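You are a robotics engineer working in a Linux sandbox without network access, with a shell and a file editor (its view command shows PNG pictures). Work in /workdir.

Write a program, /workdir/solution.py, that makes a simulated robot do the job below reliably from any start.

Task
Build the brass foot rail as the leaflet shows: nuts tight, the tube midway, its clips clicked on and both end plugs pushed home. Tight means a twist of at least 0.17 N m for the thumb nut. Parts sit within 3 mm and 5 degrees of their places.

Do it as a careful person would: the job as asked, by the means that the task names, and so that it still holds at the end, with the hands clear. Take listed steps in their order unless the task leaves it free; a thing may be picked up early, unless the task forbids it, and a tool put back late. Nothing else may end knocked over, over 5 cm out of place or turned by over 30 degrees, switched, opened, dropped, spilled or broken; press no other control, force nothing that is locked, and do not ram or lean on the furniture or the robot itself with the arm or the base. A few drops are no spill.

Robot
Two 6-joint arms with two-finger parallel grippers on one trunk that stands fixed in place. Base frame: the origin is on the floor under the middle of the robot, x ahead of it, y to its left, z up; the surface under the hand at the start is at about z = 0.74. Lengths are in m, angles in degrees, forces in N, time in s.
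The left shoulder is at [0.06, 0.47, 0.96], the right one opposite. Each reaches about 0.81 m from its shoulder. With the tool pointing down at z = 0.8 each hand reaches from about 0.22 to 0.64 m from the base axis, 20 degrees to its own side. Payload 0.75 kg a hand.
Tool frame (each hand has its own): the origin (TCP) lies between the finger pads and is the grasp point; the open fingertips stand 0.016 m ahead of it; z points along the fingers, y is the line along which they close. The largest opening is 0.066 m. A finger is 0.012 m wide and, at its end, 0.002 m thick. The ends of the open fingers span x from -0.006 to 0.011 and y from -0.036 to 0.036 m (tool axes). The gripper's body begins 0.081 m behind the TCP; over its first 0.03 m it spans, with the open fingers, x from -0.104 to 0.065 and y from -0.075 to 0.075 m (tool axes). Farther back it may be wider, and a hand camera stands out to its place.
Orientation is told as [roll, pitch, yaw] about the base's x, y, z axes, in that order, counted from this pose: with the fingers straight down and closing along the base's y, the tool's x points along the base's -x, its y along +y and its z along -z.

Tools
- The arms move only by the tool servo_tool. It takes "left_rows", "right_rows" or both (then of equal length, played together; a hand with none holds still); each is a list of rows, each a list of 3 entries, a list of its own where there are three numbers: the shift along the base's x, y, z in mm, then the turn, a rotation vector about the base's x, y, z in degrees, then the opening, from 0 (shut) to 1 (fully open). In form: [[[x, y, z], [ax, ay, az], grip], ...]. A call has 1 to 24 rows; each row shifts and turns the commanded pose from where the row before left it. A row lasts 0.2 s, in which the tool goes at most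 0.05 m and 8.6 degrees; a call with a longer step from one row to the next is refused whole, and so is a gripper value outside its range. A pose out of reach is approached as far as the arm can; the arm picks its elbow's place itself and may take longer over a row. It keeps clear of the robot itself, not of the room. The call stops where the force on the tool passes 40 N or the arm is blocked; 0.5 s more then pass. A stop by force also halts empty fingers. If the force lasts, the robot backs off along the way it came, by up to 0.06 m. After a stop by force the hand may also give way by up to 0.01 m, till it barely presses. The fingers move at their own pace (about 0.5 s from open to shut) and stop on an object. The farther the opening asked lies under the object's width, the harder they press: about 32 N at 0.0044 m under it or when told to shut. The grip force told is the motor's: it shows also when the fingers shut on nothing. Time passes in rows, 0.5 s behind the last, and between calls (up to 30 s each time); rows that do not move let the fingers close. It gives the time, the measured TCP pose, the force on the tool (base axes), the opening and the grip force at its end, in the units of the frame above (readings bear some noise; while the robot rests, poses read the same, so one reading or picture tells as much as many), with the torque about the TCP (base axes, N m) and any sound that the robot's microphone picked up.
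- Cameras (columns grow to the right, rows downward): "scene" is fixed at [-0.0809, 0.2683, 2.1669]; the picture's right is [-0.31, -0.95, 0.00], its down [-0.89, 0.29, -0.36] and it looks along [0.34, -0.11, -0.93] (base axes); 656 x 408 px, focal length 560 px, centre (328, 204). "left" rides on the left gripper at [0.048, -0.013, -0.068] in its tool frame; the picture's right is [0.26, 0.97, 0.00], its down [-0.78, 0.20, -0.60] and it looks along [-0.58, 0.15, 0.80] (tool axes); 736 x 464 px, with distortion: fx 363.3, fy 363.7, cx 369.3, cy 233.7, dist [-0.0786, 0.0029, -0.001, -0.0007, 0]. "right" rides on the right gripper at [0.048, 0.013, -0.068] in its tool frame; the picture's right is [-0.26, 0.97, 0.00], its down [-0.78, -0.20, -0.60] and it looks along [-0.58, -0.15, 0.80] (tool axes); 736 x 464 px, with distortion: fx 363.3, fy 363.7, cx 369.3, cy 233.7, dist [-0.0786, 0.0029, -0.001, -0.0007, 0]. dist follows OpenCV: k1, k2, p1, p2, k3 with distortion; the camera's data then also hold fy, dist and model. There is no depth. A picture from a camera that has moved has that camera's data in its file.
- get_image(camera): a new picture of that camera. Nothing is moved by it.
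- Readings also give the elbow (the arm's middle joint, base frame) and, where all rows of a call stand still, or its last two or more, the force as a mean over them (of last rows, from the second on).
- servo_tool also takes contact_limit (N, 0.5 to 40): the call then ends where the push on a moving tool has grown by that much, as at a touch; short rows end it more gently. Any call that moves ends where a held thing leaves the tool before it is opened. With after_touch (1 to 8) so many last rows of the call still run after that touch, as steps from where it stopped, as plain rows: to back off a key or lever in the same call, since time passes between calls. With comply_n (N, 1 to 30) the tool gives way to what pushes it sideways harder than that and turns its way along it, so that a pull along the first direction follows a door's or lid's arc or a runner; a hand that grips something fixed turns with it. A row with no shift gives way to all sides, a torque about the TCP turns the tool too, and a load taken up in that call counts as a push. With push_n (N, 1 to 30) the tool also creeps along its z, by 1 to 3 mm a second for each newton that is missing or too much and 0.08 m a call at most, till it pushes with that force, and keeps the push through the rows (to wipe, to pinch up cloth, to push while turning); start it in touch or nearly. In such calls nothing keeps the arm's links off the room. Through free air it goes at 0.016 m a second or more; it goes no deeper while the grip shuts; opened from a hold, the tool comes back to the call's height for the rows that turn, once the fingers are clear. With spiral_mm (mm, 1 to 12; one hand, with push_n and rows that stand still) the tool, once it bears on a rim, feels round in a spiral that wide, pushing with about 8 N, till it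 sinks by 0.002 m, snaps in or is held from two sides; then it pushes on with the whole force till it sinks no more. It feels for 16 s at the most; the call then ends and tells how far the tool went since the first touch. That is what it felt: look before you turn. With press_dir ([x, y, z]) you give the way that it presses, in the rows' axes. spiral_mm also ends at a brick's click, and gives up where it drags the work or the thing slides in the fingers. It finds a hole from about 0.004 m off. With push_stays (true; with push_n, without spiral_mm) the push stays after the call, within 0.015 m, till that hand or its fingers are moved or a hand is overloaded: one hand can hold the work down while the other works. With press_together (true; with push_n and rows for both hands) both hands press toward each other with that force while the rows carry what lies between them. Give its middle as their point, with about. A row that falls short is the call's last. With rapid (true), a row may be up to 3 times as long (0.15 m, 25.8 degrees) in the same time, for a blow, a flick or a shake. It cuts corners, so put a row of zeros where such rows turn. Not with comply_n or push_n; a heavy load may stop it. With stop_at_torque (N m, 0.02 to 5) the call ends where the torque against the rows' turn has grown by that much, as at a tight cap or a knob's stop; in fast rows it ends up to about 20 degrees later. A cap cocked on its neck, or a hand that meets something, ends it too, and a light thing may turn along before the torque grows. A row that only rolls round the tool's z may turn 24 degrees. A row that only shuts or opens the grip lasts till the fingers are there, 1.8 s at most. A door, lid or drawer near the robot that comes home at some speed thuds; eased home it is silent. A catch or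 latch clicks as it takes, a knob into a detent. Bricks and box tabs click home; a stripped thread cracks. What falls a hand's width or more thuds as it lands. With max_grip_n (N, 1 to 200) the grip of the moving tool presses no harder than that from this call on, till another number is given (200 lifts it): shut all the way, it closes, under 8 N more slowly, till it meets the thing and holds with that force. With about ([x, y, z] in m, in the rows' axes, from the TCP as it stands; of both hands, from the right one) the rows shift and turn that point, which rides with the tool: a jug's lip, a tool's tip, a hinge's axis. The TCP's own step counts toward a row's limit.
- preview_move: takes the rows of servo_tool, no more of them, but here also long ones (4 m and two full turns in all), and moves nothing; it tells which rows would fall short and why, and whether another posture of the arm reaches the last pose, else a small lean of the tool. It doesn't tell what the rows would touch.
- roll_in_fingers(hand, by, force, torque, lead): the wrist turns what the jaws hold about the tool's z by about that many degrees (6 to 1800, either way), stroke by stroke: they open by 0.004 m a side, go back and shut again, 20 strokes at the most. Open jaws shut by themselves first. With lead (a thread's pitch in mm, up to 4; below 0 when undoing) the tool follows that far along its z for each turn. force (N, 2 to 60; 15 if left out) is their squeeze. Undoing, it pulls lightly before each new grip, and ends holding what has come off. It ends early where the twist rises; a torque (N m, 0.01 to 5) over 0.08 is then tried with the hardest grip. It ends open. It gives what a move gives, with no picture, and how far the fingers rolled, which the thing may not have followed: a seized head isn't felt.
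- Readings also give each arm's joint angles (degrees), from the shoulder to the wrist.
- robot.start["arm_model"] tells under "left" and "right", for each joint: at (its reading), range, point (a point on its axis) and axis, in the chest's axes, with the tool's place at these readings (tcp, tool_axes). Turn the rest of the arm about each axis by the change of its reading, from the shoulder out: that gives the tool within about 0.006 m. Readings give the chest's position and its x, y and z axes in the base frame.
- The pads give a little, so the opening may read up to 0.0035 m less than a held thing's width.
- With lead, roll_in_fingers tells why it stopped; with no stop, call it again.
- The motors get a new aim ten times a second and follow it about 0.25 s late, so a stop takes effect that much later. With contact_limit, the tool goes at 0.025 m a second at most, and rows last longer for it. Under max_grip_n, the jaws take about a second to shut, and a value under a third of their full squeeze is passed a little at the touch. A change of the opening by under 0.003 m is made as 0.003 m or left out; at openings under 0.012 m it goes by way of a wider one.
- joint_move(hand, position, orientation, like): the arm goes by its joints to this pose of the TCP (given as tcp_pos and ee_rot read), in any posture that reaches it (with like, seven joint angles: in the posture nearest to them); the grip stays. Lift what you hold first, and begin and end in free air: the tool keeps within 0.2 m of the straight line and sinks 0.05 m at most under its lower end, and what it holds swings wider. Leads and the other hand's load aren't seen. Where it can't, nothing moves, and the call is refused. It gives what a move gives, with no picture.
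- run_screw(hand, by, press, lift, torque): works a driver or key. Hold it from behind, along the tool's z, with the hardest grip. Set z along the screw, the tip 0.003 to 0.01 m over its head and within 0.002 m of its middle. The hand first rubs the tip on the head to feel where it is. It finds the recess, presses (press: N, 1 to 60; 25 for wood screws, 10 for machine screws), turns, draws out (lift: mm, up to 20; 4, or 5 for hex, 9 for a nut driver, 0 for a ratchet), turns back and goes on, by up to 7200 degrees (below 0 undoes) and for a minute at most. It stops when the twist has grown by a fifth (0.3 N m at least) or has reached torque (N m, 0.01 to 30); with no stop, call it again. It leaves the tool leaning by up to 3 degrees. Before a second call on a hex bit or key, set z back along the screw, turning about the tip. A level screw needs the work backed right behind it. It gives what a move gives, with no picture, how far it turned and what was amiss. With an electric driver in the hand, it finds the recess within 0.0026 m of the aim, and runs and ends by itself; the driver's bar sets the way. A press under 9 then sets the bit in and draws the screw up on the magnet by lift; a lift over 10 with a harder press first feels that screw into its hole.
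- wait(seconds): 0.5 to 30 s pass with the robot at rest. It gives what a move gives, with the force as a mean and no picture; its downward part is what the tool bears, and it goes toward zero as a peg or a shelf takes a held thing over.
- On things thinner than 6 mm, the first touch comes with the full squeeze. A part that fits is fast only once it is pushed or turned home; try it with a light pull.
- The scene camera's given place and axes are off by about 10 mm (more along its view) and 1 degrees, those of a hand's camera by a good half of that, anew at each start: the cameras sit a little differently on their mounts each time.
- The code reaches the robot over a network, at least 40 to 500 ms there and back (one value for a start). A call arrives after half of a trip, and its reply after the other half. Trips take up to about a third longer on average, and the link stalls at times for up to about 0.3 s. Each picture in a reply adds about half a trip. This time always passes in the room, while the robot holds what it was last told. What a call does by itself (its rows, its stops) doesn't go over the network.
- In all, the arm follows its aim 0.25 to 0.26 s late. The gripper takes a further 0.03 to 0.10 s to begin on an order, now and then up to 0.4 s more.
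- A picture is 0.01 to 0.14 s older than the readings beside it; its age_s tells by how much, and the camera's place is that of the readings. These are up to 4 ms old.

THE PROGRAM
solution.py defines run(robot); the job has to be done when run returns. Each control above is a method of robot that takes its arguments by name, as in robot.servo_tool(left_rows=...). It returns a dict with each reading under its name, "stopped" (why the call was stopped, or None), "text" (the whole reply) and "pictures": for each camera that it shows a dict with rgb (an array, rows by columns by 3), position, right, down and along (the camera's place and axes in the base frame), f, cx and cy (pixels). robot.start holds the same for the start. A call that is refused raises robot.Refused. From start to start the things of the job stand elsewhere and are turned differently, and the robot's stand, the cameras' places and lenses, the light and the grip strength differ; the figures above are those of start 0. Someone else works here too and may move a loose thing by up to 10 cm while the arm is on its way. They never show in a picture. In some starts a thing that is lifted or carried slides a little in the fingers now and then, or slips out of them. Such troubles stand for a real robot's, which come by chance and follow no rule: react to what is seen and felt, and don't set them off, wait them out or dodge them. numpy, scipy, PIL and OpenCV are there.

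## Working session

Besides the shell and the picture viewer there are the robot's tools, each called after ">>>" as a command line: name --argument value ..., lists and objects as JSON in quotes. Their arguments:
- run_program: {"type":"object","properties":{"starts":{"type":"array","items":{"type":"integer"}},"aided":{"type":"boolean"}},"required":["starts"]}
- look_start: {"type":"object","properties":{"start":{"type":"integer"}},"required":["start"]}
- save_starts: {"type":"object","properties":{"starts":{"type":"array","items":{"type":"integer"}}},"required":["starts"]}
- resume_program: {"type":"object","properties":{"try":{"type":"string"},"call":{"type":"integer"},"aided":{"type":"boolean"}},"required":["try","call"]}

Start 0 reads:
clock: 0.0
left_tcp_pos: [0.3591, 0.2137, 1.0488]
left_ee_rot: [0.8, 0.9, -0.2]
left_wrist_force: [-0.3, -0.6, -0.1]
left_wrist_torque: [0.03, 0.04, 0.02]
left_gripper_width: 0.0661
left_grasp_force: 0.0
left_joint angles: [40.6, 7.5, 0.0, 82.7, 0.0, 91.0, 40.3]
left_elbow: [0.1349, 0.406, 1.2499]
right_tcp_pos: [0.2711, -0.1004, 1.0827]
right_ee_rot: [-1.0, 0.5, 0.2]
right_wrist_force: [0.1, -0.3, 0.0]
right_wrist_torque: [0.03, -0.01, 0.04]
right_gripper_width: 0.0661
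right_grasp_force: 0.0
right_joint angles: [60.3, 14.7, 0.0, 66.3, -0.1, 100.2, 60.0]
right_elbow: [0.1259, -0.3539, 1.235]
chest position: [-0.0002, -0.0, 0.96]
chest axes: [[1.0, 0.0, 0.0], [0.0, 1.0, 0.0], [0.0, 0.0, 1.0]]
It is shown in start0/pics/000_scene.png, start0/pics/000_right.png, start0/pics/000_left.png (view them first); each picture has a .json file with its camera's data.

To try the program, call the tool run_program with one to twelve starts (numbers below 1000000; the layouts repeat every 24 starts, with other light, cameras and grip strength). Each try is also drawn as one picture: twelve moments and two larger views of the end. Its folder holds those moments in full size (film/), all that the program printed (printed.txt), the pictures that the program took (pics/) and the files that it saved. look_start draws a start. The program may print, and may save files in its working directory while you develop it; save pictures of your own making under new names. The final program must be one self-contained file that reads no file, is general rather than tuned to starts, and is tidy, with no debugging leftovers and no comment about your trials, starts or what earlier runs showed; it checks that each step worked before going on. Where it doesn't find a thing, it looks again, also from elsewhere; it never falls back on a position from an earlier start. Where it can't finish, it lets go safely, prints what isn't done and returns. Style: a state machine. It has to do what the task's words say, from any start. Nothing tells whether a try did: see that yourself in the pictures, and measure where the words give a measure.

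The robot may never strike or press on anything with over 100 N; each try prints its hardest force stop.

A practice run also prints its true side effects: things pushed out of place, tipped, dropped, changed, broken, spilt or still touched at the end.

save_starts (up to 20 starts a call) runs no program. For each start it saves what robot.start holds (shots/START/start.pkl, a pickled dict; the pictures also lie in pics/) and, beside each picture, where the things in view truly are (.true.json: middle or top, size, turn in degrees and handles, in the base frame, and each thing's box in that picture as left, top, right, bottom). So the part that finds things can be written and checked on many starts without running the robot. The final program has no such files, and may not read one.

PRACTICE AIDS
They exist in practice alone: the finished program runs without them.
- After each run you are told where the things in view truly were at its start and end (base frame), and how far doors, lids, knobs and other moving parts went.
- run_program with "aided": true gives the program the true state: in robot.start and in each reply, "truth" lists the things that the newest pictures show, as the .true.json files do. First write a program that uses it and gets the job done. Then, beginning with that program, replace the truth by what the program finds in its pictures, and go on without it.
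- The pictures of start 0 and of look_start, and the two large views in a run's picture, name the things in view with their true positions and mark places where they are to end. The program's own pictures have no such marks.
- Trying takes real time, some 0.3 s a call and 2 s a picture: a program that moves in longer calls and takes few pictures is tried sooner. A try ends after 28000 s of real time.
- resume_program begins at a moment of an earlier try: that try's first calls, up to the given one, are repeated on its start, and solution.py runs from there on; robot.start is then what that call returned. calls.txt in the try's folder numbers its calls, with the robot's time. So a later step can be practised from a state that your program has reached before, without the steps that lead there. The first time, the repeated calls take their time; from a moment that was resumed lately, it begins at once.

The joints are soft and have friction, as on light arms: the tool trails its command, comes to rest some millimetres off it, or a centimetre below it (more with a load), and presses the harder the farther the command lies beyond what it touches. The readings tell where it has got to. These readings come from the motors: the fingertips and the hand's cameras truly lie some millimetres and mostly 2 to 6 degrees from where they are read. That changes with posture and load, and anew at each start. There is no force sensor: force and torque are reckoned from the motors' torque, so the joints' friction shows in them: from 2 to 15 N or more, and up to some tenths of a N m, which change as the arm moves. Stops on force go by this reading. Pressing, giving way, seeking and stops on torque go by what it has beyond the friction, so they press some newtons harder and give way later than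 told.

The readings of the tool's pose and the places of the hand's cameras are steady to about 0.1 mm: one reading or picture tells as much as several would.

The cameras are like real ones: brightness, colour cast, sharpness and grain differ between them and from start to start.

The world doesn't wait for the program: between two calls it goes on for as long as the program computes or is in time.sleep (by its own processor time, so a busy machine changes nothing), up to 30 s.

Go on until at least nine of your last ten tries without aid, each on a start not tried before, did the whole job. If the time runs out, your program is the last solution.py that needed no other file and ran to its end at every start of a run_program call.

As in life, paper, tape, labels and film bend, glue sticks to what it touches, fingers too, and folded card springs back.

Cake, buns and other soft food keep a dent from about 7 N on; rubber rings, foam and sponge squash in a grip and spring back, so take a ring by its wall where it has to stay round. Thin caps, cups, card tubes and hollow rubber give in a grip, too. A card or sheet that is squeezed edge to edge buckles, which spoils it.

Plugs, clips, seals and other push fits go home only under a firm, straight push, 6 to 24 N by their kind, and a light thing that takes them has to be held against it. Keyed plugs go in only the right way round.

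```bash
cd /workdir; ls -laR . | head -50; cat start0/pics/*.json; nproc; python3 -V
```

```text
.:
total 16
drwxr-xr-x  4 agent agent 4096 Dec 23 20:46 .
drwxr-xr-x 22 root  root  4096 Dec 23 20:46 ..
drwxr-xr-x  2 agent agent 4096 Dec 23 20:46 pics
drwxr-xr-x  3 agent agent 4096 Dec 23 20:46 start0

./pics:
total 8
drwxr-xr-x 2 agent agent 4096 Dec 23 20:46 .
drwxr-xr-x 4 agent agent 4096 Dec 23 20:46 ..

./start0:
total 12
drwxr-xr-x 3 agent agent 4096 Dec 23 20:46 .
drwxr-xr-x 4 agent agent 4096 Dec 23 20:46 ..
drwxr-xr-x 2 agent agent 4096 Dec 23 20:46 pics

./start0/pics:
total 1340
drwxr-xr-x 2 agent agent   4096 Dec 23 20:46 .
drwxr-xr-x 3 agent agent   4096 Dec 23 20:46 ..
-rw-r--r-- 1 agent agent    276 Jan  1  1970 000_left.json
-rw-r--r-- 1 agent agent 516095 Jan  1  1970 000_left.png
-rw-r--r-- 1 agent agent    279 Jan  1  1970 000_right.json
-rw-r--r-- 1 agent agent 493680 Jan  1  1970 000_right.png
-rw-r--r-- 1 agent agent    199 Jan  1  1970 000_scene.json
-rw-r--r-- 1 agent agent 339804 Jan  1  1970 000_scene.png
{"position": [0.3128, 0.2007, 1.1169], "right": [-0.2524, 0.9675, 0.0183], "down": [0.7856, 0.1938, 0.5877], "along": [0.565, 0.1628, -0.8089], "f": 363.3, "cx": 369.3, "cy": 233.7, "fy": 363.7, "dist": [-0.0786, 0.0029, -0.001, -0.0007, 0], "model": "radial", "age_s": 0.098}{"position": [0.2247, -0.0866, 1.1502], "right": [0.2517, 0.9676, -0.0183], "down": [0.7811, -0.192, 0.5942], "along": [0.5714, -0.1639, -0.8041], "f": 363.3, "cx": 369.3, "cy": 233.7, "fy": 363.7, "dist": [-0.0786, 0.0029, -0.001, -0.0007, 0], "model": "radial", "age_s": 0.091}{"position": [-0.0809, 0.2683, 2.1669], "right": [-0.3127, -0.9498, 0.0], "down": [-0.8871, 0.292, -0.3575], "along": [0.3395, -0.1118, -0.9339], "f": 560.5, "cx": 328.0, "cy": 204.0, "age_s": 0.114}2
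Python 3.13.15
```

View /workdir/start0/pics/000_scene.png

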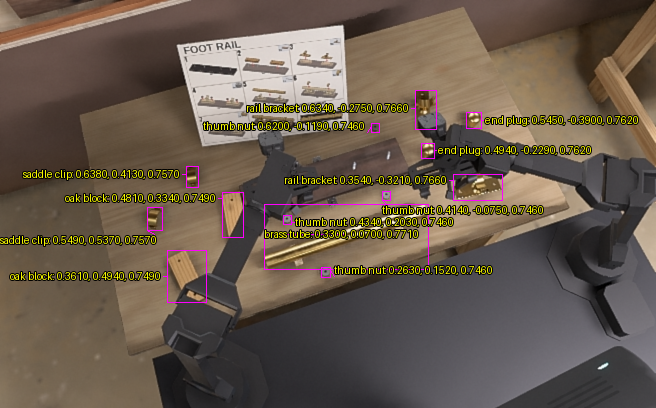

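View /workdir/start0/pics/000_right.png

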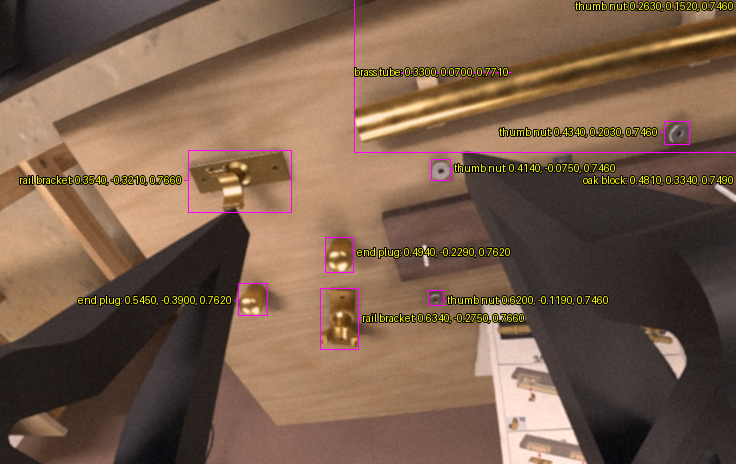

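View /workdir/start0/pics/000_left.png

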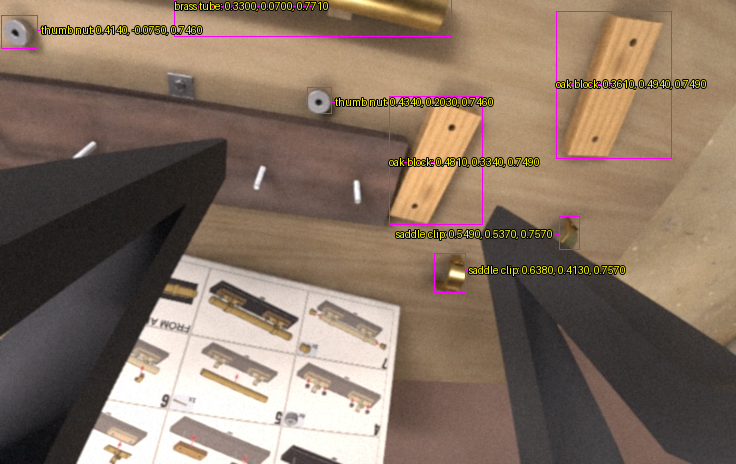

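>>> save_starts --starts '[0,1,2,3,4,5,6,7,8,9,10,11]'

```text
shots/0: start.pkl, pics/000_scene.true.json, pics/000_right.true.json, pics/000_left.true.json
shots/1: start.pkl, pics/000_scene.true.json, pics/000_right.true.json, pics/000_left.true.json
shots/2: start.pkl, pics/000_scene.true.json, pics/000_right.true.json, pics/000_left.true.json
shots/3: start.pkl, pics/000_scene.true.json, pics/000_right.true.json, pics/000_left.true.json
shots/4: start.pkl, pics/000_scene.true.json, pics/000_right.true.json, pics/000_left.true.json
shots/5: start.pkl, pics/000_scene.true.json, pics/000_right.true.json, pics/000_left.true.json
shots/6: start.pkl, pics/000_scene.true.json, pics/000_right.true.json, pics/000_left.true.json
shots/7: start.pkl, pics/000_scene.true.json, pics/000_right.true.json, pics/000_left.true.json
shots/8: start.pkl, pics/000_scene.true.json, pics/000_right.true.json, pics/000_left.true.json
shots/9: start.pkl, pics/000_scene.true.json, pics/000_right.true.json, pics/000_left.true.json
shots/10: start.pkl, pics/000_scene.true.json, pics/000_right.true.json, pics/000_left.true.json
shots/11: start.pkl, pics/000_scene.true.json, pics/000_right.true.json, pics/000_left.true.json
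```

>>> look_start --start 1

```text
clock: 0.0
left_tcp_pos: [0.2853, 0.0462, 1.0366]
left_ee_rot: [1.2, 0.7, -0.2]
left_wrist_force: [-0.6, 0.2, 0.9]
left_wrist_torque: [0.04, -0.03, -0.03]
left_gripper_width: 0.0659
left_grasp_force: 0.0
left_joint angles: [62.0, 26.4, 0.0, 57.1, 0.1, 97.9, 61.8]
left_elbow: [0.148, 0.3049, 1.202]
right_tcp_pos: [0.3977, -0.2974, 1.0244]
right_ee_rot: [-0.5, 0.9, 0.1]
right_wrist_force: [-0.6, -0.5, 0.2]
right_wrist_torque: [0.03, 0.04, -0.02]
right_gripper_width: 0.0659
right_grasp_force: 0.1
right_joint angles: [27.1, 4.8, 0.0, 91.0, -0.1, 85.3, 27.0]
right_elbow: [0.1351, -0.431, 1.2542]
chest position: [-0.0, -0.0, 0.9601]
chest axes: [[1.0, 0.0, 0.0], [0.0, 1.0, 0.0], [0.0, 0.0, 1.0]]
pictures: runs/002_start1/pics/000_scene.png, runs/002_start1/pics/000_right.png, runs/002_start1/pics/000_left.png
```

```bash
cd /workdir; ls -R shots/0 runs; cat shots/0/pics/000_scene.true.json; echo; cat shots/0/pics/000_left.true.json; python3 -c "
import pickle
d=pickle.load(open('shots/0/start.pkl','rb'))
for k,v in d.items():
    if k=='pictures':
        for c,p in v.items(): print(c,{a:(b if a!='rgb' else b.shape) for a,b in p.items()})
    else: print(k,':',v)
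"; pip list 2>/dev/null
```

```text
runs:
002_start1

runs/002_start1:
pics

runs/002_start1/pics:
000_left.json
000_left.png
000_right.json
000_right.png
000_scene.json
000_scene.png

shots/0:
pics
start.pkl

shots/0/pics:
000_left.json
000_left.png
000_left.true.json
000_right.json
000_right.png
000_right.true.json
000_scene.json
000_scene.png
000_scene.true.json
{"time_s": 0.0, "things": [{"name": "oak block", "centre": [0.361, 0.494, 0.749], "size": [0.14, 0.05, 0.019], "yaw": -170.0, "tilt": 0, "foot_top_z": [0.74, 0.759], "box": [167, 250, 206, 302]}, {"name": "rail bracket", "centre": [0.354, -0.321, 0.766], "size": [0.128, 0.056, 0.052], "yaw": 84.0, "tilt": 0, "foot_top_z": [0.74, 0.792], "box": [453, 174, 502, 200]}, {"name": "oak block", "centre": [0.481, 0.334, 0.749], "size": [0.14, 0.05, 0.019], "yaw": -6.0, "tilt": 0, "foot_top_z": [0.74, 0.759], "box": [222, 192, 243, 237]}, {"name": "rail bracket", "centre": [0.634, -0.275, 0.766], "size": [0.128, 0.056, 0.052], "yaw": -19.0, "tilt": 0, "foot_top_z": [0.74, 0.792], "box": [415, 90, 436, 129]}, {"name": "brass tube", "centre": [0.33, 0.07, 0.771], "size": [0.038, 0.038, 0.44], "yaw": 180.0, "tilt": 90, "foot_top_z": [0.752, 0.79], "box": [264, 204, 428, 269]}, {"name": "end plug", "centre": [0.494, -0.229, 0.762], "size": [0.038, 0.038, 0.045], "yaw": 51.0, "tilt": 0, "foot_top_z": [0.74, 0.785], "box": [421, 143, 434, 158]}, {"name": "end plug", "centre": [0.545, -0.39, 0.762], "size": [0.038, 0.038, 0.045], "yaw": -135.0, "tilt": 0, "foot_top_z": [0.74, 0.785], "box": [466, 112, 481, 128]}, {"name": "thumb nut", "centre": [0.263, 0.152, 0.746], "size": [0.022, 0.021, 0.012], "yaw": 33.0, "tilt": 0, "foot_top_z": [0.74, 0.752], "box": [321, 267, 330, 277]}, {"name": "thumb nut", "centre": [0.62, -0.119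, 0.746], "size": [0.022, 0.021, 0.012], "yaw": 6.0, "tilt": 0, "foot_top_z": [0.74, 0.752], "box": [371, 123, 379, 132]}, {"name": "thumb nut", "centre": [0.414, -0.075, 0.746], "size": [0.022, 0.021, 0.012], "yaw": 20.0, "tilt": 0, "foot_top_z": [0.74, 0.752], "box": [382, 191, 390, 200]}, {"name": "thumb nut", "centre": [0.434, 0.203, 0.746], "size": [0.022, 0.021, 0.012], "yaw": -53.0, "tilt": 0, "foot_top_z": [0.74, 0.752], "box": [283, 215, 291, 224]}, {"name": "saddle clip", "centre": [0.638, 0.413, 0.757], "size": [0.024, 0.056, 0.034], "yaw": -98.0, "tilt": 0, "foot_top_z": [0.74, 0.774], "box": [186, 166, 198, 187]}, {"name": "saddle clip", "centre": [0.549, 0.537, 0.757], "size": [0.024, 0.056, 0.034], "yaw": 62.0, "tilt": 0, "foot_top_z": [0.74, 0.774], "box": [147, 207, 162, 230]}]}
{"time_s": 0.0, "things": [{"name": "oak block", "centre": [0.361, 0.494, 0.749], "size": [0.14, 0.05, 0.019], "yaw": -170.0, "tilt": 0, "foot_top_z": [0.74, 0.759], "box": [556, 11, 671, 158]}, {"name": "rail bracket", "centre": [0.354, -0.321, 0.766], "size": [0.128, 0.056, 0.052], "yaw": 84.0, "tilt": 0, "foot_top_z": [0.74, 0.792]}, {"name": "oak block", "centre": [0.481, 0.334, 0.749], "size": [0.14, 0.05, 0.019], "yaw": -6.0, "tilt": 0, "foot_top_z": [0.74, 0.759], "box": [389, 96, 482, 224]}, {"name": "rail bracket", "centre": [0.634, -0.275, 0.766], "size": [0.128, 0.056, 0.052], "yaw": -19.0, "tilt": 0, "foot_top_z": [0.74, 0.792]}, {"name": "brass tube", "centre": [0.33, 0.07, 0.771], "size": [0.038, 0.038, 0.44], "yaw": 180.0, "tilt": 90, "foot_top_z": [0.752, 0.79], "box": [174, -27, 451, 36]}, {"name": "end plug", "centre": [0.494, -0.229, 0.762], "size": [0.038, 0.038, 0.045], "yaw": 51.0, "tilt": 0, "foot_top_z": [0.74, 0.785]}, {"name": "end plug", "centre": [0.545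, -0.39, 0.762], "size": [0.038, 0.038, 0.045], "yaw": -135.0, "tilt": 0, "foot_top_z": [0.74, 0.785]}, {"name": "thumb nut", "centre": [0.263, 0.152, 0.746], "size": [0.022, 0.021, 0.012], "yaw": 33.0, "tilt": 0, "foot_top_z": [0.74, 0.752]}, {"name": "thumb nut", "centre": [0.62, -0.119, 0.746], "size": [0.022, 0.021, 0.012], "yaw": 6.0, "tilt": 0, "foot_top_z": [0.74, 0.752]}, {"name": "thumb nut", "centre": [0.414, -0.075, 0.746], "size": [0.022, 0.021, 0.012], "yaw": 20.0, "tilt": 0, "foot_top_z": [0.74, 0.752], "box": [1, 15, 37, 48]}, {"name": "thumb nut", "centre": [0.434, 0.203, 0.746], "size": [0.022, 0.021, 0.012], "yaw": -53.0, "tilt": 0, "foot_top_z": [0.74, 0.752], "box": [307, 87, 331, 113]}, {"name": "saddle clip", "centre": [0.638, 0.413, 0.757], "size": [0.024, 0.056, 0.034], "yaw": -98.0, "tilt": 0, "foot_top_z": [0.74, 0.774], "box": [434, 253, 465, 292]}, {"name": "saddle clip", "centre": [0.549, 0.537, 0.757], "size": [0.024, 0.056, 0.034], "yaw": 62.0, "tilt": 0, "foot_top_z": [0.74, 0.774], "box": [559, 216, 579, 249]}]}stopped : None
text : clock: 0.0
left_tcp_pos: [0.3591, 0.2137, 1.0488]
left_ee_rot: [0.8, 0.9, -0.2]
left_wrist_force: [-0.3, -0.6, -0.1]
left_wrist_torque: [0.03, 0.04, 0.02]
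left_gripper_width: 0.0661
left_grasp_force: 0.0
left_joint angles: [40.6, 7.5, 0.0, 82.7, 0.0, 91.0, 40.3]
left_elbow: [0.1349, 0.406, 1.2499]
right_tcp_pos: [0.2711, -0.1004, 1.0827]
right_ee_rot: [-1.0, 0.5, 0.2]
right_wrist_force: [0.1, -0.3, 0.0]
right_wrist_torque: [0.03, -0.01, 0.04]
right_gripper_width: 0.0661
right_grasp_force: 0.0
right_joint angles: [60.3, 14.7, 0.0, 66.3, -0.1, 100.2, 60.0]
right_elbow: [0.1259, -0.3539, 1.235]
chest position: [-0.0002, -0.0, 0.96]
chest axes: [[1.0, 0.0, 0.0], [0.0, 1.0, 0.0], [0.0, 0.0, 1.0]]
clock : 0.0
left_tcp_pos : [0.3591, 0.2137, 1.0488]
left_ee_rot : [0.8, 0.9, -0.2]
left_wrist_force : [-0.3, -0.6, -0.1]
left_wrist_torque : [0.03, 0.04, 0.02]
left_gripper_width : 0.0661
left_grasp_force : 0.0
left_joint angles : [40.6, 7.5, 0.0, 82.7, 0.0, 91.0, 40.3]
left_elbow : [0.1349, 0.406, 1.2499]
right_tcp_pos : [0.2711, -0.1004, 1.0827]
right_ee_rot : [-1.0, 0.5, 0.2]
right_wrist_force : [0.1, -0.3, 0.0]
right_wrist_torque : [0.03, -0.01, 0.04]
right_gripper_width : 0.0661
right_grasp_force : 0.0
right_joint angles : [60.3, 14.7, 0.0, 66.3, -0.1, 100.2, 60.0]
right_elbow : [0.1259, -0.3539, 1.235]
chest position : [-0.0002, -0.0, 0.96]
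chest axes : [[1.0, 0.0, 0.0], [0.0, 1.0, 0.0], [0.0, 0.0, 1.0]]
scene {'position': array([-0.0809,  0.2683,  2.1669]), 'right': array([-0.3127, -0.9498,  0.    ]), 'down': array([-0.8871,  0.292 , -0.3575]), 'along': array([ 0.3395, -0.1118, -0.9339]), 'f': 560.5, 'cx': 328.0, 'cy': 204.0, 'age_s': 0.114, 'rgb': (408, 656, 3)}
right {'position': array([ 0.2247, -0.0866,  1.1502]), 'right': array([ 0.2517,  0.9676, -0.0183]), 'down': array([ 0.7811, -0.192 ,  0.5942]), 'along': array([ 0.5714, -0.1639, -0.8041]), 'f': 363.3, 'cx': 369.3, 'cy': 233.7, 'fy': 363.7, 'dist': array([-0.0786,  0.0029, -0.001 , -0.0007,  0.    ]), 'model': 'radial', 'age_s': 0.091, 'rgb': (464, 736, 3)}
left {'position': array([0.3128, 0.2007, 1.1169]), 'right': array([-0.2524,  0.9675,  0.0183]), 'down': array([0.7856, 0.1938, 0.5877]), 'along': array([ 0.565 ,  0.1628, -0.8089]), 'f': 363.3, 'cx': 369.3, 'cy': 233.7, 'fy': 363.7, 'dist': array([-0.0786,  0.0029, -0.001 , -0.0007,  0.    ]), 'model': 'radial', 'age_s': 0.098, 'rgb': (464, 736, 3)}
arm_model : {'left': {'at': [40.58, 7.51, 0.0, 82.72, 0.02, 91.03, 40.28], 'range': [[-175.0, 175.0], [-104.0, 70.0], [0.0, 0.0], [2.0, 178.0], [-175.0, 175.0], [-105.0, 126.0], [-175.0, 175.0]], 'point': [[0.06, 0.47, -0.048], [0.06, 0.47, 0.0], [0.06, 0.47, 0.0], [0.1346, 0.4061, 0.2896], [0.2865, 0.276, 0.2889], [0.3625, 0.211, 0.2885], [0.3607, 0.2124, 0.1838]], 'axis': [[0.0, 0.0, -1.0], [0.6505, 0.7595, 0.0], [0.0, 0.0, 0.0], [0.6505, 0.7595, 0.0], [-0.7595, 0.6505, 0.0039], [0.6505, 0.7595, -0.0003], [0.0168, -0.014, 0.9998]], 'slides': [False, False, False, False, False, False, False], 'tcp': [0.3592, 0.2137, 0.0888], 'tool_axes': [[-0.9999, 0.0043, 0.016], [0.0045, 0.9999, 0.0139], [-0.016, 0.0139, -0.9998]]}, 'right': {'at': [60.3, 14.68, 0.0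, 66.26, -0.05, 100.22, 60.03], 'range': [[-175.0, 175.0], [-104.0, 70.0], [0.0, 0.0], [2.0, 178.0], [-175.0, 175.0], [-105.0, 126.0], [-175.0, 175.0]], 'point': [[0.06, -0.47, -0.0481], [0.06, -0.47, 0.0], [0.06, -0.47, 0.0], [0.1262, -0.3539, 0.2751], [0.224, -0.1824, 0.3066], [0.273, -0.0966, 0.3224], [0.272, -0.0985, 0.2177]], 'axis': [[0.0, 0.0, 1.0], [-0.8687, 0.4954, 0.0], [0.0, 0.0, 0.0], [-0.8687, 0.4954, 0.0], [0.4892, 0.8578, 0.1575], [-0.8686, 0.4955, -0.0009], [-0.0092, -0.018, -0.9998]], 'slides': [False, False, False, False, False, False, False], 'tcp': [0.2712, -0.1002, 0.1227], 'tool_axes': [[-1.0, -0.0038, 0.0085], [-0.0039, 0.9998, -0.018], [-0.0084, -0.018, -0.9998]]}}
```

View /workdir/runs/002_start1/pics/000_scene.png

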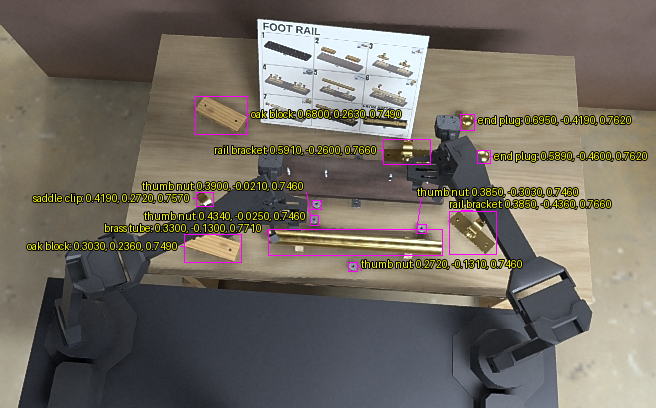

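>>> save_starts --starts '[12,13,14,15,16,17,18,19,20,21,22,23]'

```text
shots/12: start.pkl, pics/000_scene.true.json, pics/000_right.true.json, pics/000_left.true.json
shots/13: start.pkl, pics/000_scene.true.json, pics/000_right.true.json, pics/000_left.true.json
shots/14: start.pkl, pics/000_scene.true.json, pics/000_right.true.json, pics/000_left.true.json
shots/15: start.pkl, pics/000_scene.true.json, pics/000_right.true.json, pics/000_left.true.json
shots/16: start.pkl, pics/000_scene.true.json, pics/000_right.true.json, pics/000_left.true.json
shots/17: start.pkl, pics/000_scene.true.json, pics/000_right.true.json, pics/000_left.true.json
shots/18: start.pkl, pics/000_scene.true.json, pics/000_right.true.json, pics/000_left.true.json
shots/19: start.pkl, pics/000_scene.true.json, pics/000_right.true.json, pics/000_left.true.json
shots/20: start.pkl, pics/000_scene.true.json, pics/000_right.true.json, pics/000_left.true.json
shots/21: start.pkl, pics/000_scene.true.json, pics/000_right.true.json, pics/000_left.true.json
shots/22: start.pkl, pics/000_scene.true.json, pics/000_right.true.json, pics/000_left.true.json
shots/23: start.pkl, pics/000_scene.true.json, pics/000_right.true.json, pics/000_left.true.json
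```

```bash
cd /workdir; mkdir -p dev v; cat > dev/mont.py <<'E'
import sys,cv2,numpy as np
out=sys.argv[1]; cols=int(sys.argv[2]); sc=float(sys.argv[3])
ims=[cv2.imread(f) for f in sys.argv[4:]]
h=max(i.shape[0] for i in ims); w=max(i.shape[1] for i in ims)
L=[]
for i,f in zip(ims,sys.argv[4:]):
    a=np.zeros((h,w,3),np.uint8); a[:i.shape[0],:i.shape[1]]=i
    a=cv2.resize(a,None,fx=sc,fy=sc,interpolation=cv2.INTER_AREA if sc<1 else cv2.INTER_CUBIC)
    cv2.putText(a,f[-28:],(3,12),cv2.FONT_HERSHEY_SIMPLEX,0.4,(0,255,0),1)
    L.append(a)
while len(L)%cols: L.append(np.zeros_like(L[0]))
cv2.imwrite(out,np.vstack([np.hstack(L[i:i+cols]) for i in range(0,len(L),cols)]))
E
python3 dev/mont.py v/a.png 3 1 $(for i in 0 1 2 3 4 5 6 7 8 9 10 11; do echo shots/$i/pics/000_scene.png; done)
```

```text
(no output)
```

View /workdir/v/a.png

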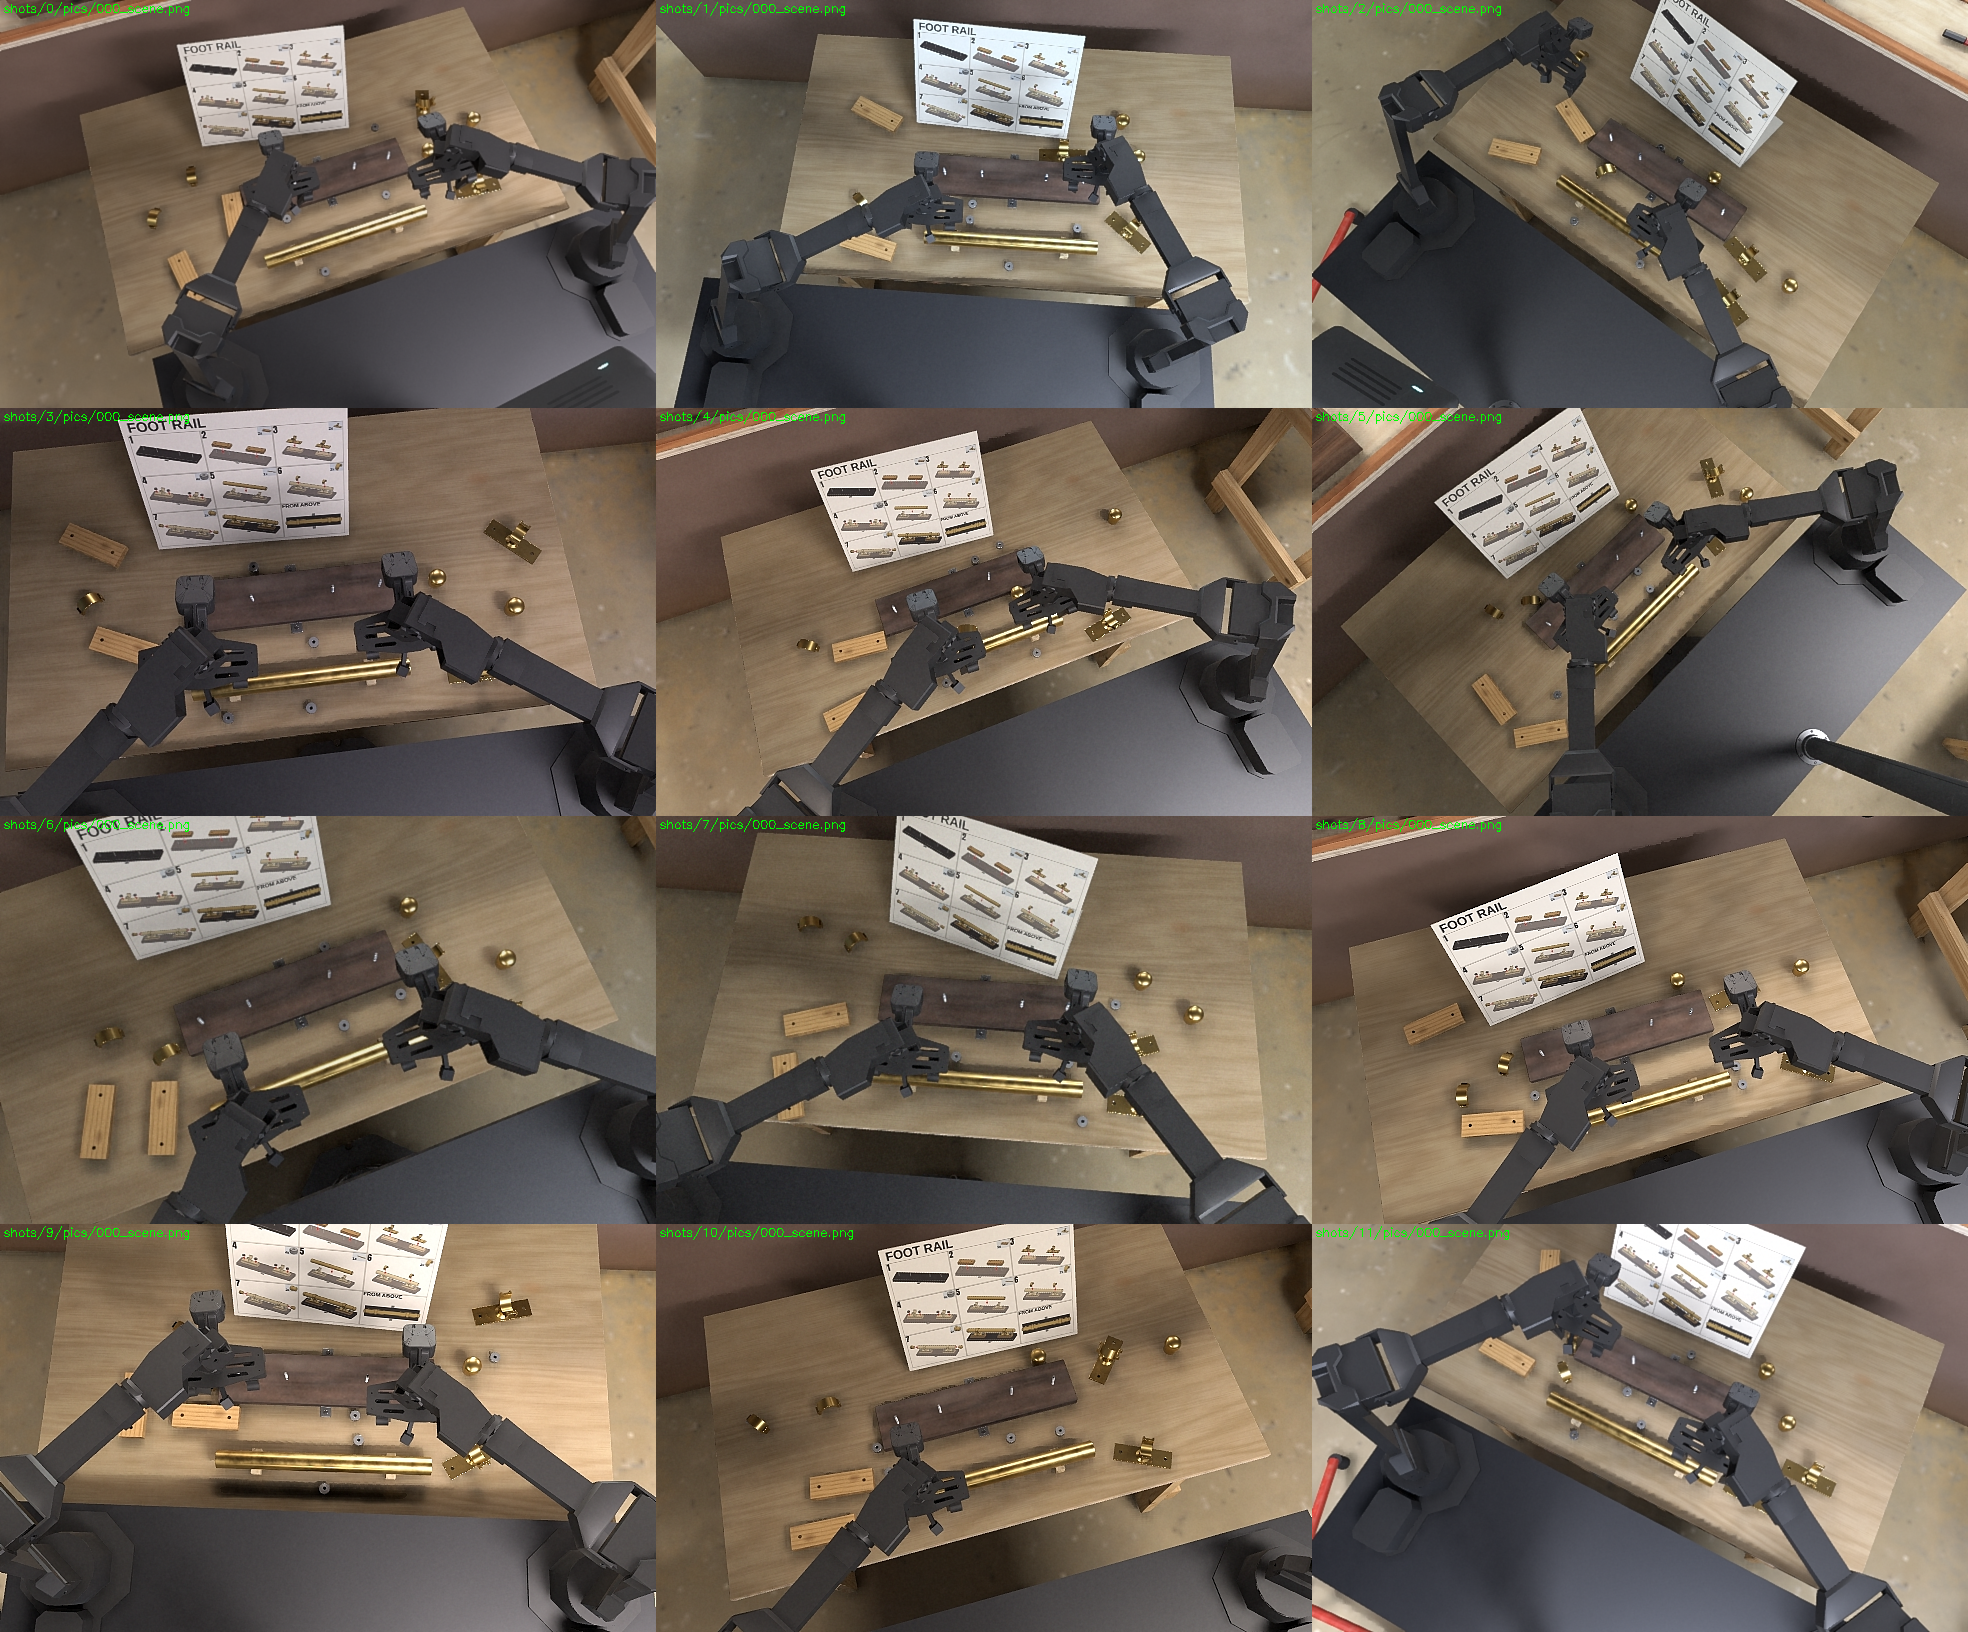

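```bash
cd /workdir; cat > dev/lay.py <<'E'
import json,pickle,glob,numpy as np,cv2
allp={}
for s in range(24):
    T={}
    for c in ('scene','left','right'):
        for t in json.load(open(f'shots/{s}/pics/000_{c}.true.json'))['things']:
            T[(t['name'],tuple(t['centre']))]=t
    d=pickle.load(open(f'shots/{s}/start.pkl','rb'))
    by={}
    for (n,c),t in T.items(): by.setdefault(n,[]).append(t); allp.setdefault(n,[]).append(t)
    print(s,len(T),'cam',np.round(d['pictures']['scene']['position'],2),d['pictures']['scene']['f'],'sh',d['arm_model']['left']['point'][1],d['chest position'], [ (t['centre'],t['yaw']) for t in by['brass tube']])
for n,L in allp.items():
    c=np.array([t['centre'] for t in L]); print(n,len(L),c.min(0),c.max(0),set(tuple(t['size']) for t in L),set(t['tilt'] for t in L))
E
python3 dev/lay.py; python3 -c "import scipy,cv2,numpy,PIL;print(scipy.__version__,cv2.__version__,numpy.__version__)"; python3 -c "import matplotlib" ; python3 -c "import torch"; python3 -c "import sklearn"; which gcc g++ cc; free -g
```

```text
0 13 cam [-0.08  0.27  2.17] 560.5 sh [0.06, 0.47, 0.0] [-0.0002, -0.0, 0.96] [([0.33, 0.07, 0.771], 180.0)]
1 13 cam [-0.03 -0.11  2.16] 560.5 sh [0.06, 0.47, 0.0] [-0.0, -0.0, 0.9601] [([0.33, -0.13, 0.771], 180.0)]
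2 14 cam [ 0.02 -0.24  2.16] 560.5 sh [0.06, 0.47, 0.0] [0.0001, -0.0001, 0.96] [([0.33, 0.07, 0.771], 180.0)]
3 13 cam [0.18 0.05 1.91] 560.5 sh [0.06, 0.47, 0.0] [0.0, -0.0001, 0.96] [([0.33, 0.07, 0.771], 180.0)]
4 13 cam [0.07 0.12 1.87] 440.8 sh [0.06, 0.47, 0.0] [-0.0, 0.0001, 0.96] [([0.38, 0.02, 0.771], -180.0)]
5 13 cam [0.22 0.19 1.91] 410.9 sh [0.06, 0.47, 0.0] [0.0001, 0.0, 0.9601] [([0.33, 0.07, 0.771], 180.0)]
6 13 cam [0.26 0.06 1.86] 560.5 sh [0.06, 0.47, 0.0] [0.0, 0.0, 0.96] [([0.38, 0.02, 0.771], -180.0)]
7 13 cam [ 0.14 -0.12  1.91] 555.5 sh [0.06, 0.47, 0.0] [0.0001, 0.0, 0.9599] [([0.38, -0.08, 0.771], 180.0)]
8 13 cam [0.17 0.13 1.92] 501.1 sh [0.06, 0.47, 0.0] [-0.0001, -0.0001, 0.96] [([0.33, 0.07, 0.771], 180.0)]
9 14 cam [ 0.13 -0.    1.89] 548.4 sh [0.06, 0.47, 0.0] [-0.0002, -0.0003, 0.9601] [([0.28, 0.02, 0.771], 180.0)]
10 13 cam [0.09 0.05 1.96] 560.5 sh [0.06, 0.47, 0.0] [-0.0, -0.0001, 0.96] [([0.43, -0.03, 0.771], 180.0)]
11 14 cam [ 0.1  -0.01  1.83] 458.2 sh [0.06, 0.47, 0.0] [-0.0, -0.0002, 0.96] [([0.33, 0.12, 0.771], -180.0)]
12 14 cam [0.15 0.02 1.86] 366.0 sh [0.06, 0.47, 0.0] [-0.0001, -0.0001, 0.9601] [([0.33, -0.13, 0.771], 180.0)]
13 14 cam [0.02 0.15 2.15] 560.5 sh [0.06, 0.47, 0.0] [-0.0001, -0.0, 0.9601] [([0.38, 0.07, 0.771], 180.0)]
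14 13 cam [0.06 0.29 1.84] 432.9 sh [0.06, 0.47, 0.0] [0.0, 0.0, 0.9599] [([0.33, 0.07, 0.771], 180.0)]
15 13 cam [0.08 0.35 2.17] 555.1 sh [0.06, 0.47, 0.0] [-0.0, 0.0001, 0.96] [([0.38, 0.07, 0.771], 180.0)]
16 14 cam [ 0.   -0.16  1.89] 550.5 sh [0.06, 0.47, 0.0] [0.0001, 0.0001, 0.9601] [([0.33, 0.07, 0.771], -180.0)]
17 13 cam [0.19 0.07 1.89] 550.9 sh [0.06, 0.47, 0.0] [0.0, -0.0, 0.96] [([0.33, 0.07, 0.771], 180.0)]
18 13 cam [ 0.21 -0.19  1.91] 560.5 sh [0.06, 0.47, 0.0] [-0.0, -0.0, 0.9599] [([0.33, -0.13, 0.771], 180.0)]
19 13 cam [ 0.31 -0.09  1.86] 490.4 sh [0.06, 0.47, 0.0] [-0.0001, 0.0, 0.96] [([0.43, -0.03, 0.771], -180.0)]
20 14 cam [0.1  0.25 1.84] 553.4 sh [0.06, 0.47, 0.0] [-0.0, -0.0001, 0.9599] [([0.33, 0.07, 0.771], -180.0)]
21 14 cam [0.19 0.08 1.91] 560.5 sh [0.06, 0.47, 0.0] [-0.0, -0.0, 0.9599] [([0.33, 0.07, 0.771], 180.0)]
22 14 cam [-0.03 -0.67  1.95] 560.5 sh [0.06, 0.47, 0.0] [-0.0002, -0.0, 0.96] [([0.33, 0.07, 0.771], -180.0)]
23 14 cam [ 0.02 -0.38  1.65] 537.2 sh [0.06, 0.47, 0.0] [0.0, -0.0, 0.96] [([0.33, 0.07, 0.771], 180.0)]
oak block 48 [0.303 0.19  0.749] [0.723 0.551 0.749] {(0.14, 0.05, 0.019)} {0}
rail bracket 48 [ 0.287 -0.554  0.766] [ 0.663 -0.099  0.766] {(0.128, 0.056, 0.052)} {0}
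brass tube 24 [ 0.28  -0.13   0.771] [0.43  0.12  0.771] {(0.038, 0.038, 0.44)} {90}
end plug 48 [ 0.315 -0.543  0.762] [ 0.755 -0.042  0.762] {(0.038, 0.038, 0.045)} {0}
thumb nut 96 [ 0.229 -0.376  0.746] [0.723 0.401 0.746] {(0.022, 0.021, 0.012)} {0}
saddle clip 48 [0.313 0.042 0.757] [0.73  0.553 0.757] {(0.024, 0.056, 0.034)} {0}
leaflet 10 [ 0.689 -0.05   0.873] [0.787 0.183 0.873] {(0.42, 0.193, 0.265)} {0}
1.16.1 4.12.0 2.3.5
               total        used        free      shared  buff/cache   available
Mem:               3           0           3           0           0           3
Swap:              0           0           0Traceback (most recent call last):
  File "<string>", line 1, in <module>
    import matplotlib
ModuleNotFoundError: No module named 'matplotlib'
Traceback (most recent call last):
  File "<string>", line 1, in <module>
    import torch
ModuleNotFoundError: No module named 'torch'
Traceback (most recent call last):
  File "<string>", line 1, in <module>
    import sklearn
ModuleNotFoundError: No module named 'sklearn'
which: no gcc in (/usr/local/sbin:/usr/local/bin:/usr/sbin:/usr/bin:/sbin:/bin)
which: no g++ in (/usr/local/sbin:/usr/local/bin:/usr/sbin:/usr/bin:/sbin:/bin)
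which: no cc in (/usr/local/sbin:/usr/local/bin:/usr/sbin:/usr/bin:/sbin:/bin)
```

```bash
cd /workdir; cat > dev/base0.py <<'E'
import numpy as np, pickle, time
from scipy.spatial.transform import Rotation as Rot
R0=np.diag([-1.,1,-1])
def rpy(r,p,y): return Rot.from_euler('xyz',[r,p,y],degrees=True).as_matrix()@R0
class B:
    def __init__(s,robot):
        s.r=robot; s.last=dict(robot.start); s.log=[]
    def upd(s,d,show=False):
        s.last.update(d)
        if show: print(d['text'])
        return d
    def pos(s,h): return np.array(s.last[h+'_tcp_pos'])
    def rot(s,h): return rpy(*s.last[h+'_ee_rot'])
    def move(s,h,p,R,g=1.0,step=0.04,show=False,**kw):
        d=np.array(p)-s.pos(h); w=Rot.from_matrix(R@s.rot(h).T).as_rotvec(degrees=True)
        n=int(max(1,np.ceil(np.linalg.norm(d)/step),np.ceil(np.linalg.norm(w)/8)))
        rows=[[list(d*1000/n),list(w/n),g]]*n
        for i in range(0,n,24):
            r=s.upd(s.r.servo_tool(**{h+'_rows':rows[i:i+24]},**kw),show)
        print('move',h,np.round(p,4),'->',s.pos(h),s.last[h+'_ee_rot'],s.last[h+'_wrist_force'],r['stopped'],s.last['clock'],list(r.get('pictures',{})))
        return r
    def img(s,c,show=False):
        r=s.upd(s.r.get_image(camera=c),show); s.log.append((c,dict(s.last))); return r
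    def save(s):
        pickle.dump(s.log,open('log.pkl','wb'))
E
cat dev/base0.py > solution.py; cat >> solution.py <<'E'
def run(robot):
    b=B(robot)
    print([k for k in robot.start]); print(robot.start.get('truth')); print([a for a in dir(robot) if not a.startswith('_')])
    b.move('right',[0.3,-0.45,1.05],rpy(0,0,0),show=True)
    b.move('left',[0.3,0.45,1.05],rpy(0,0,0))
    r=b.img('scene',True); print(r.keys())
    b.move('left',[0.45,0.1,1.0],rpy(0,-25,0))
    b.img('left',True)
    for y in (0.22,0.1,-0.02):
        for z,x in ((1.0,0.63),(0.9,0.58)):
            b.move('left',[x,y,z],rpy(0,-30,0))
            b.img('left')
    b.move('left',[0.4,0.1,0.95],rpy(0,0,0))
    for i in range(3):
        b.upd(robot.servo_tool(left_rows=[[[0,0,0],[0,0,0],1]])); print(b.pos('left'))
    for i in range(6):
        b.upd(robot.servo_tool(left_rows=[[[2,0,0],[0,0,0],1]])); print(b.pos('left'))
    for i in range(6):
        b.upd(robot.servo_tool(left_rows=[[[-2,0,0],[0,0,0],1]])); print(b.pos('left'))
    for i in range(6):
        b.upd(robot.servo_tool(left_rows=[[[0,0,2],[0,0,0],1]])); print(b.pos('left'))
    for i in range(6):
        b.upd(robot.servo_tool(left_rows=[[[0,0,-2],[0,0,0],1]])); print(b.pos('left'))
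    b.save()
E
```

```text
(no output)
```

>>> run_program --starts '[0]' --aided true

```text
start 0: the program ran to its end; ended at 38 s after 45 calls; force stops 0; side effects: none; picture: runs/004_start0/film.png
truly, at the start (base frame, m): oak block middle [0.361, 0.494, 0.749], turned -170.0 degrees; rail bracket middle [0.354, -0.321, 0.766], turned 84.0 degrees; oak block middle [0.481, 0.334, 0.749], turned -6.0 degrees; rail bracket middle [0.634, -0.275, 0.766], turned -19.0 degrees; brass tube middle [0.33, 0.07, 0.771], turned 180.0 degrees; end plug middle [0.494, -0.229, 0.762], turned 51.0 degrees; end plug middle [0.545, -0.39, 0.762], turned -135.0 degrees; thumb nut middle [0.263, 0.152, 0.746], turned 33.0 degrees; thumb nut middle [0.62, -0.119, 0.746], turned 6.0 degrees; thumb nut middle [0.414, -0.075, 0.746], turned 20.0 degrees; thumb nut middle [0.434, 0.203, 0.746], turned -53.0 degrees; saddle clip middle [0.638, 0.413, 0.757], turned -98.0 degrees; saddle clip middle [0.549, 0.537, 0.757], turned 62.0 degrees
truly, at the end (base frame, m): oak block middle [0.361, 0.494, 0.749], turned -170.0 degrees; rail bracket middle [0.354, -0.321, 0.766], turned 84.0 degrees; oak block middle [0.481, 0.334, 0.749], turned -6.0 degrees; rail bracket middle [0.634, -0.275, 0.766], turned -19.0 degrees; brass tube middle [0.33, 0.07, 0.771], turned 180.0 degrees; end plug middle [0.494, -0.229, 0.762], turned 51.0 degrees; end plug middle [0.545, -0.39, 0.762], turned -135.0 degrees; thumb nut middle [0.263, 0.152, 0.746], turned 33.0 degrees; thumb nut middle [0.62, -0.119, 0.746], turned 6.0 degrees; thumb nut middle [0.414, -0.075, 0.746], turned 20.0 degrees; saddle clip middle [0.638, 0.413, 0.757], turned -98.0 degrees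; saddle clip middle [0.549, 0.537, 0.757], turned 62.0 degrees; leaflet middle [0.778, 0.14, 0.873], turned -100.0 degrees
art']
clock: 2.4
left_tcp_pos: [0.3588, 0.214, 1.0489]
left_ee_rot: [0.9, 1.0, -0.2]
left_wrist_force: [-1.7, 2.4, -1.6]
left_wrist_torque: [-0.03, -0.09, 0.04]
left_gripper_width: 0.0661
left_grasp_force: 0.1
left_joint angles: [40.6, 7.5, 0.0, 82.7, 0.0, 91.2, 40.3]
left_elbow: [0.1349, 0.406, 1.2499]
right_tcp_pos: [0.3005, -0.4496, 1.0566]
right_ee_rot: [0.9, 0.2, -0.3]
right_wrist_force: [6.2, 1.2, 4.4]
right_wrist_torque: [-0.07, 0.1, -0.05]
right_gripper_width: 0.0661
right_grasp_force: 0.1
right_joint angles: [4.2, -22.2, 0.0, 112.9, 0.9, 89.5, 4.4]
right_elbow: [0.0021, -0.4741, 1.2599]
right joints allow a turn about the tool's z of: [170.0, -170.0]
chest position: [-0.0002, -0.0, 0.96]
chest axes: [[1.0, 0.0, 0.0], [0.0, 1.0, 0.0], [0.0, 0.0, 1.0]]
move right [ 0.3  -0.45  1.05] -> [ 0.3005 -0.4496  1.0566] [0.9, 0.2, -0.3] [6.2, 1.2, 4.4] None 2.4 []
move left [0.3  0.45 1.05] -> [0.3038 0.4477 1.0551] [-0.7, -0.1, 0.2] [6.0, -0.7, 3.2] None 4.3 []
taken
dict_keys(['stopped', 'text', 'taken', 'truth', 'pictures'])
move left [0.45 0.1  1.  ] -> [0.4436 0.1059 0.9923] [1.2, -24.4, -1.1] [-6.9, 8.1, -3.0] None 7.0 []
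taken
move left [0.63 0.22 1.  ] -> [0.6315 0.2193 0.9963] [-0.5, -29.9, 0.7] [-16.2, 7.2, -4.1] None 8.9 []
move left [0.58 0.22 0.9 ] -> [0.579  0.2202 0.8918] [0.2, -29.3, -0.1] [11.2, -5.8, -1.8] None 10.2 []
move left [0.63 0.1  1.  ] -> [0.6199 0.125  0.9825] [-0.1, -30.7, 0.1] [-8.5, 6.4, -1.2] None 11.7 []
move left [0.58 0.1  0.9 ] -> [0.5809 0.0999 0.8893] [0.5, -29.4, -0.7] [14.9, -12.7, -1.6] None 13.1 []
move left [ 0.63 -0.02  1.  ] -> [0.5917 0.0704 0.9257] [0.3, -29.8, -0.1] [-5.9, 6.5, 0.3] None 14.3 []
move left [ 0.58 -0.02  0.9 ] -> [0.5927 0.0673 0.9251] [-0.1, -30.2, -0.3] [1.8, -0.1, -0.8] None 15.2 []
move left [0.4  0.1  0.95] -> [0.4023 0.0961 0.9491] [0.6, -0.5, 0.3] [11.2, -10.4, 1.1] None 17.0 []
[0.4011 0.0961 0.9486]
[0.401  0.0962 0.9487]
[0.401  0.0962 0.9487]
[0.4005 0.0968 0.9489]
[0.4001 0.0973 0.949 ]
[0.4008 0.0975 0.9507]
[0.4029 0.098  0.952 ]
[0.4041 0.0977 0.9541]
[0.4064 0.0973 0.9574]
[0.4067 0.097  0.9575]
[0.4066 0.0971 0.9563]
[0.4058 0.0983 0.9534]
[0.4039 0.0983 0.951 ]
[0.4018 0.0987 0.9498]
[0.3993 0.0987 0.9495]
[0.3987 0.0991 0.9497]
[0.3981 0.0996 0.9499]
[0.3975 0.1004 0.9503]
[0.3974 0.1007 0.9515]
[0.3973 0.1001 0.9542]
[0.3976 0.1005 0.9563]
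[0.3979 0.1    0.9566]
[0.3992 0.0984 0.9568]
[0.3993 0.0979 0.9552]
[0.3992 0.0981 0.9542]
[0.399  0.0981 0.9528]
[0.3987 0.0983 0.9512]
```

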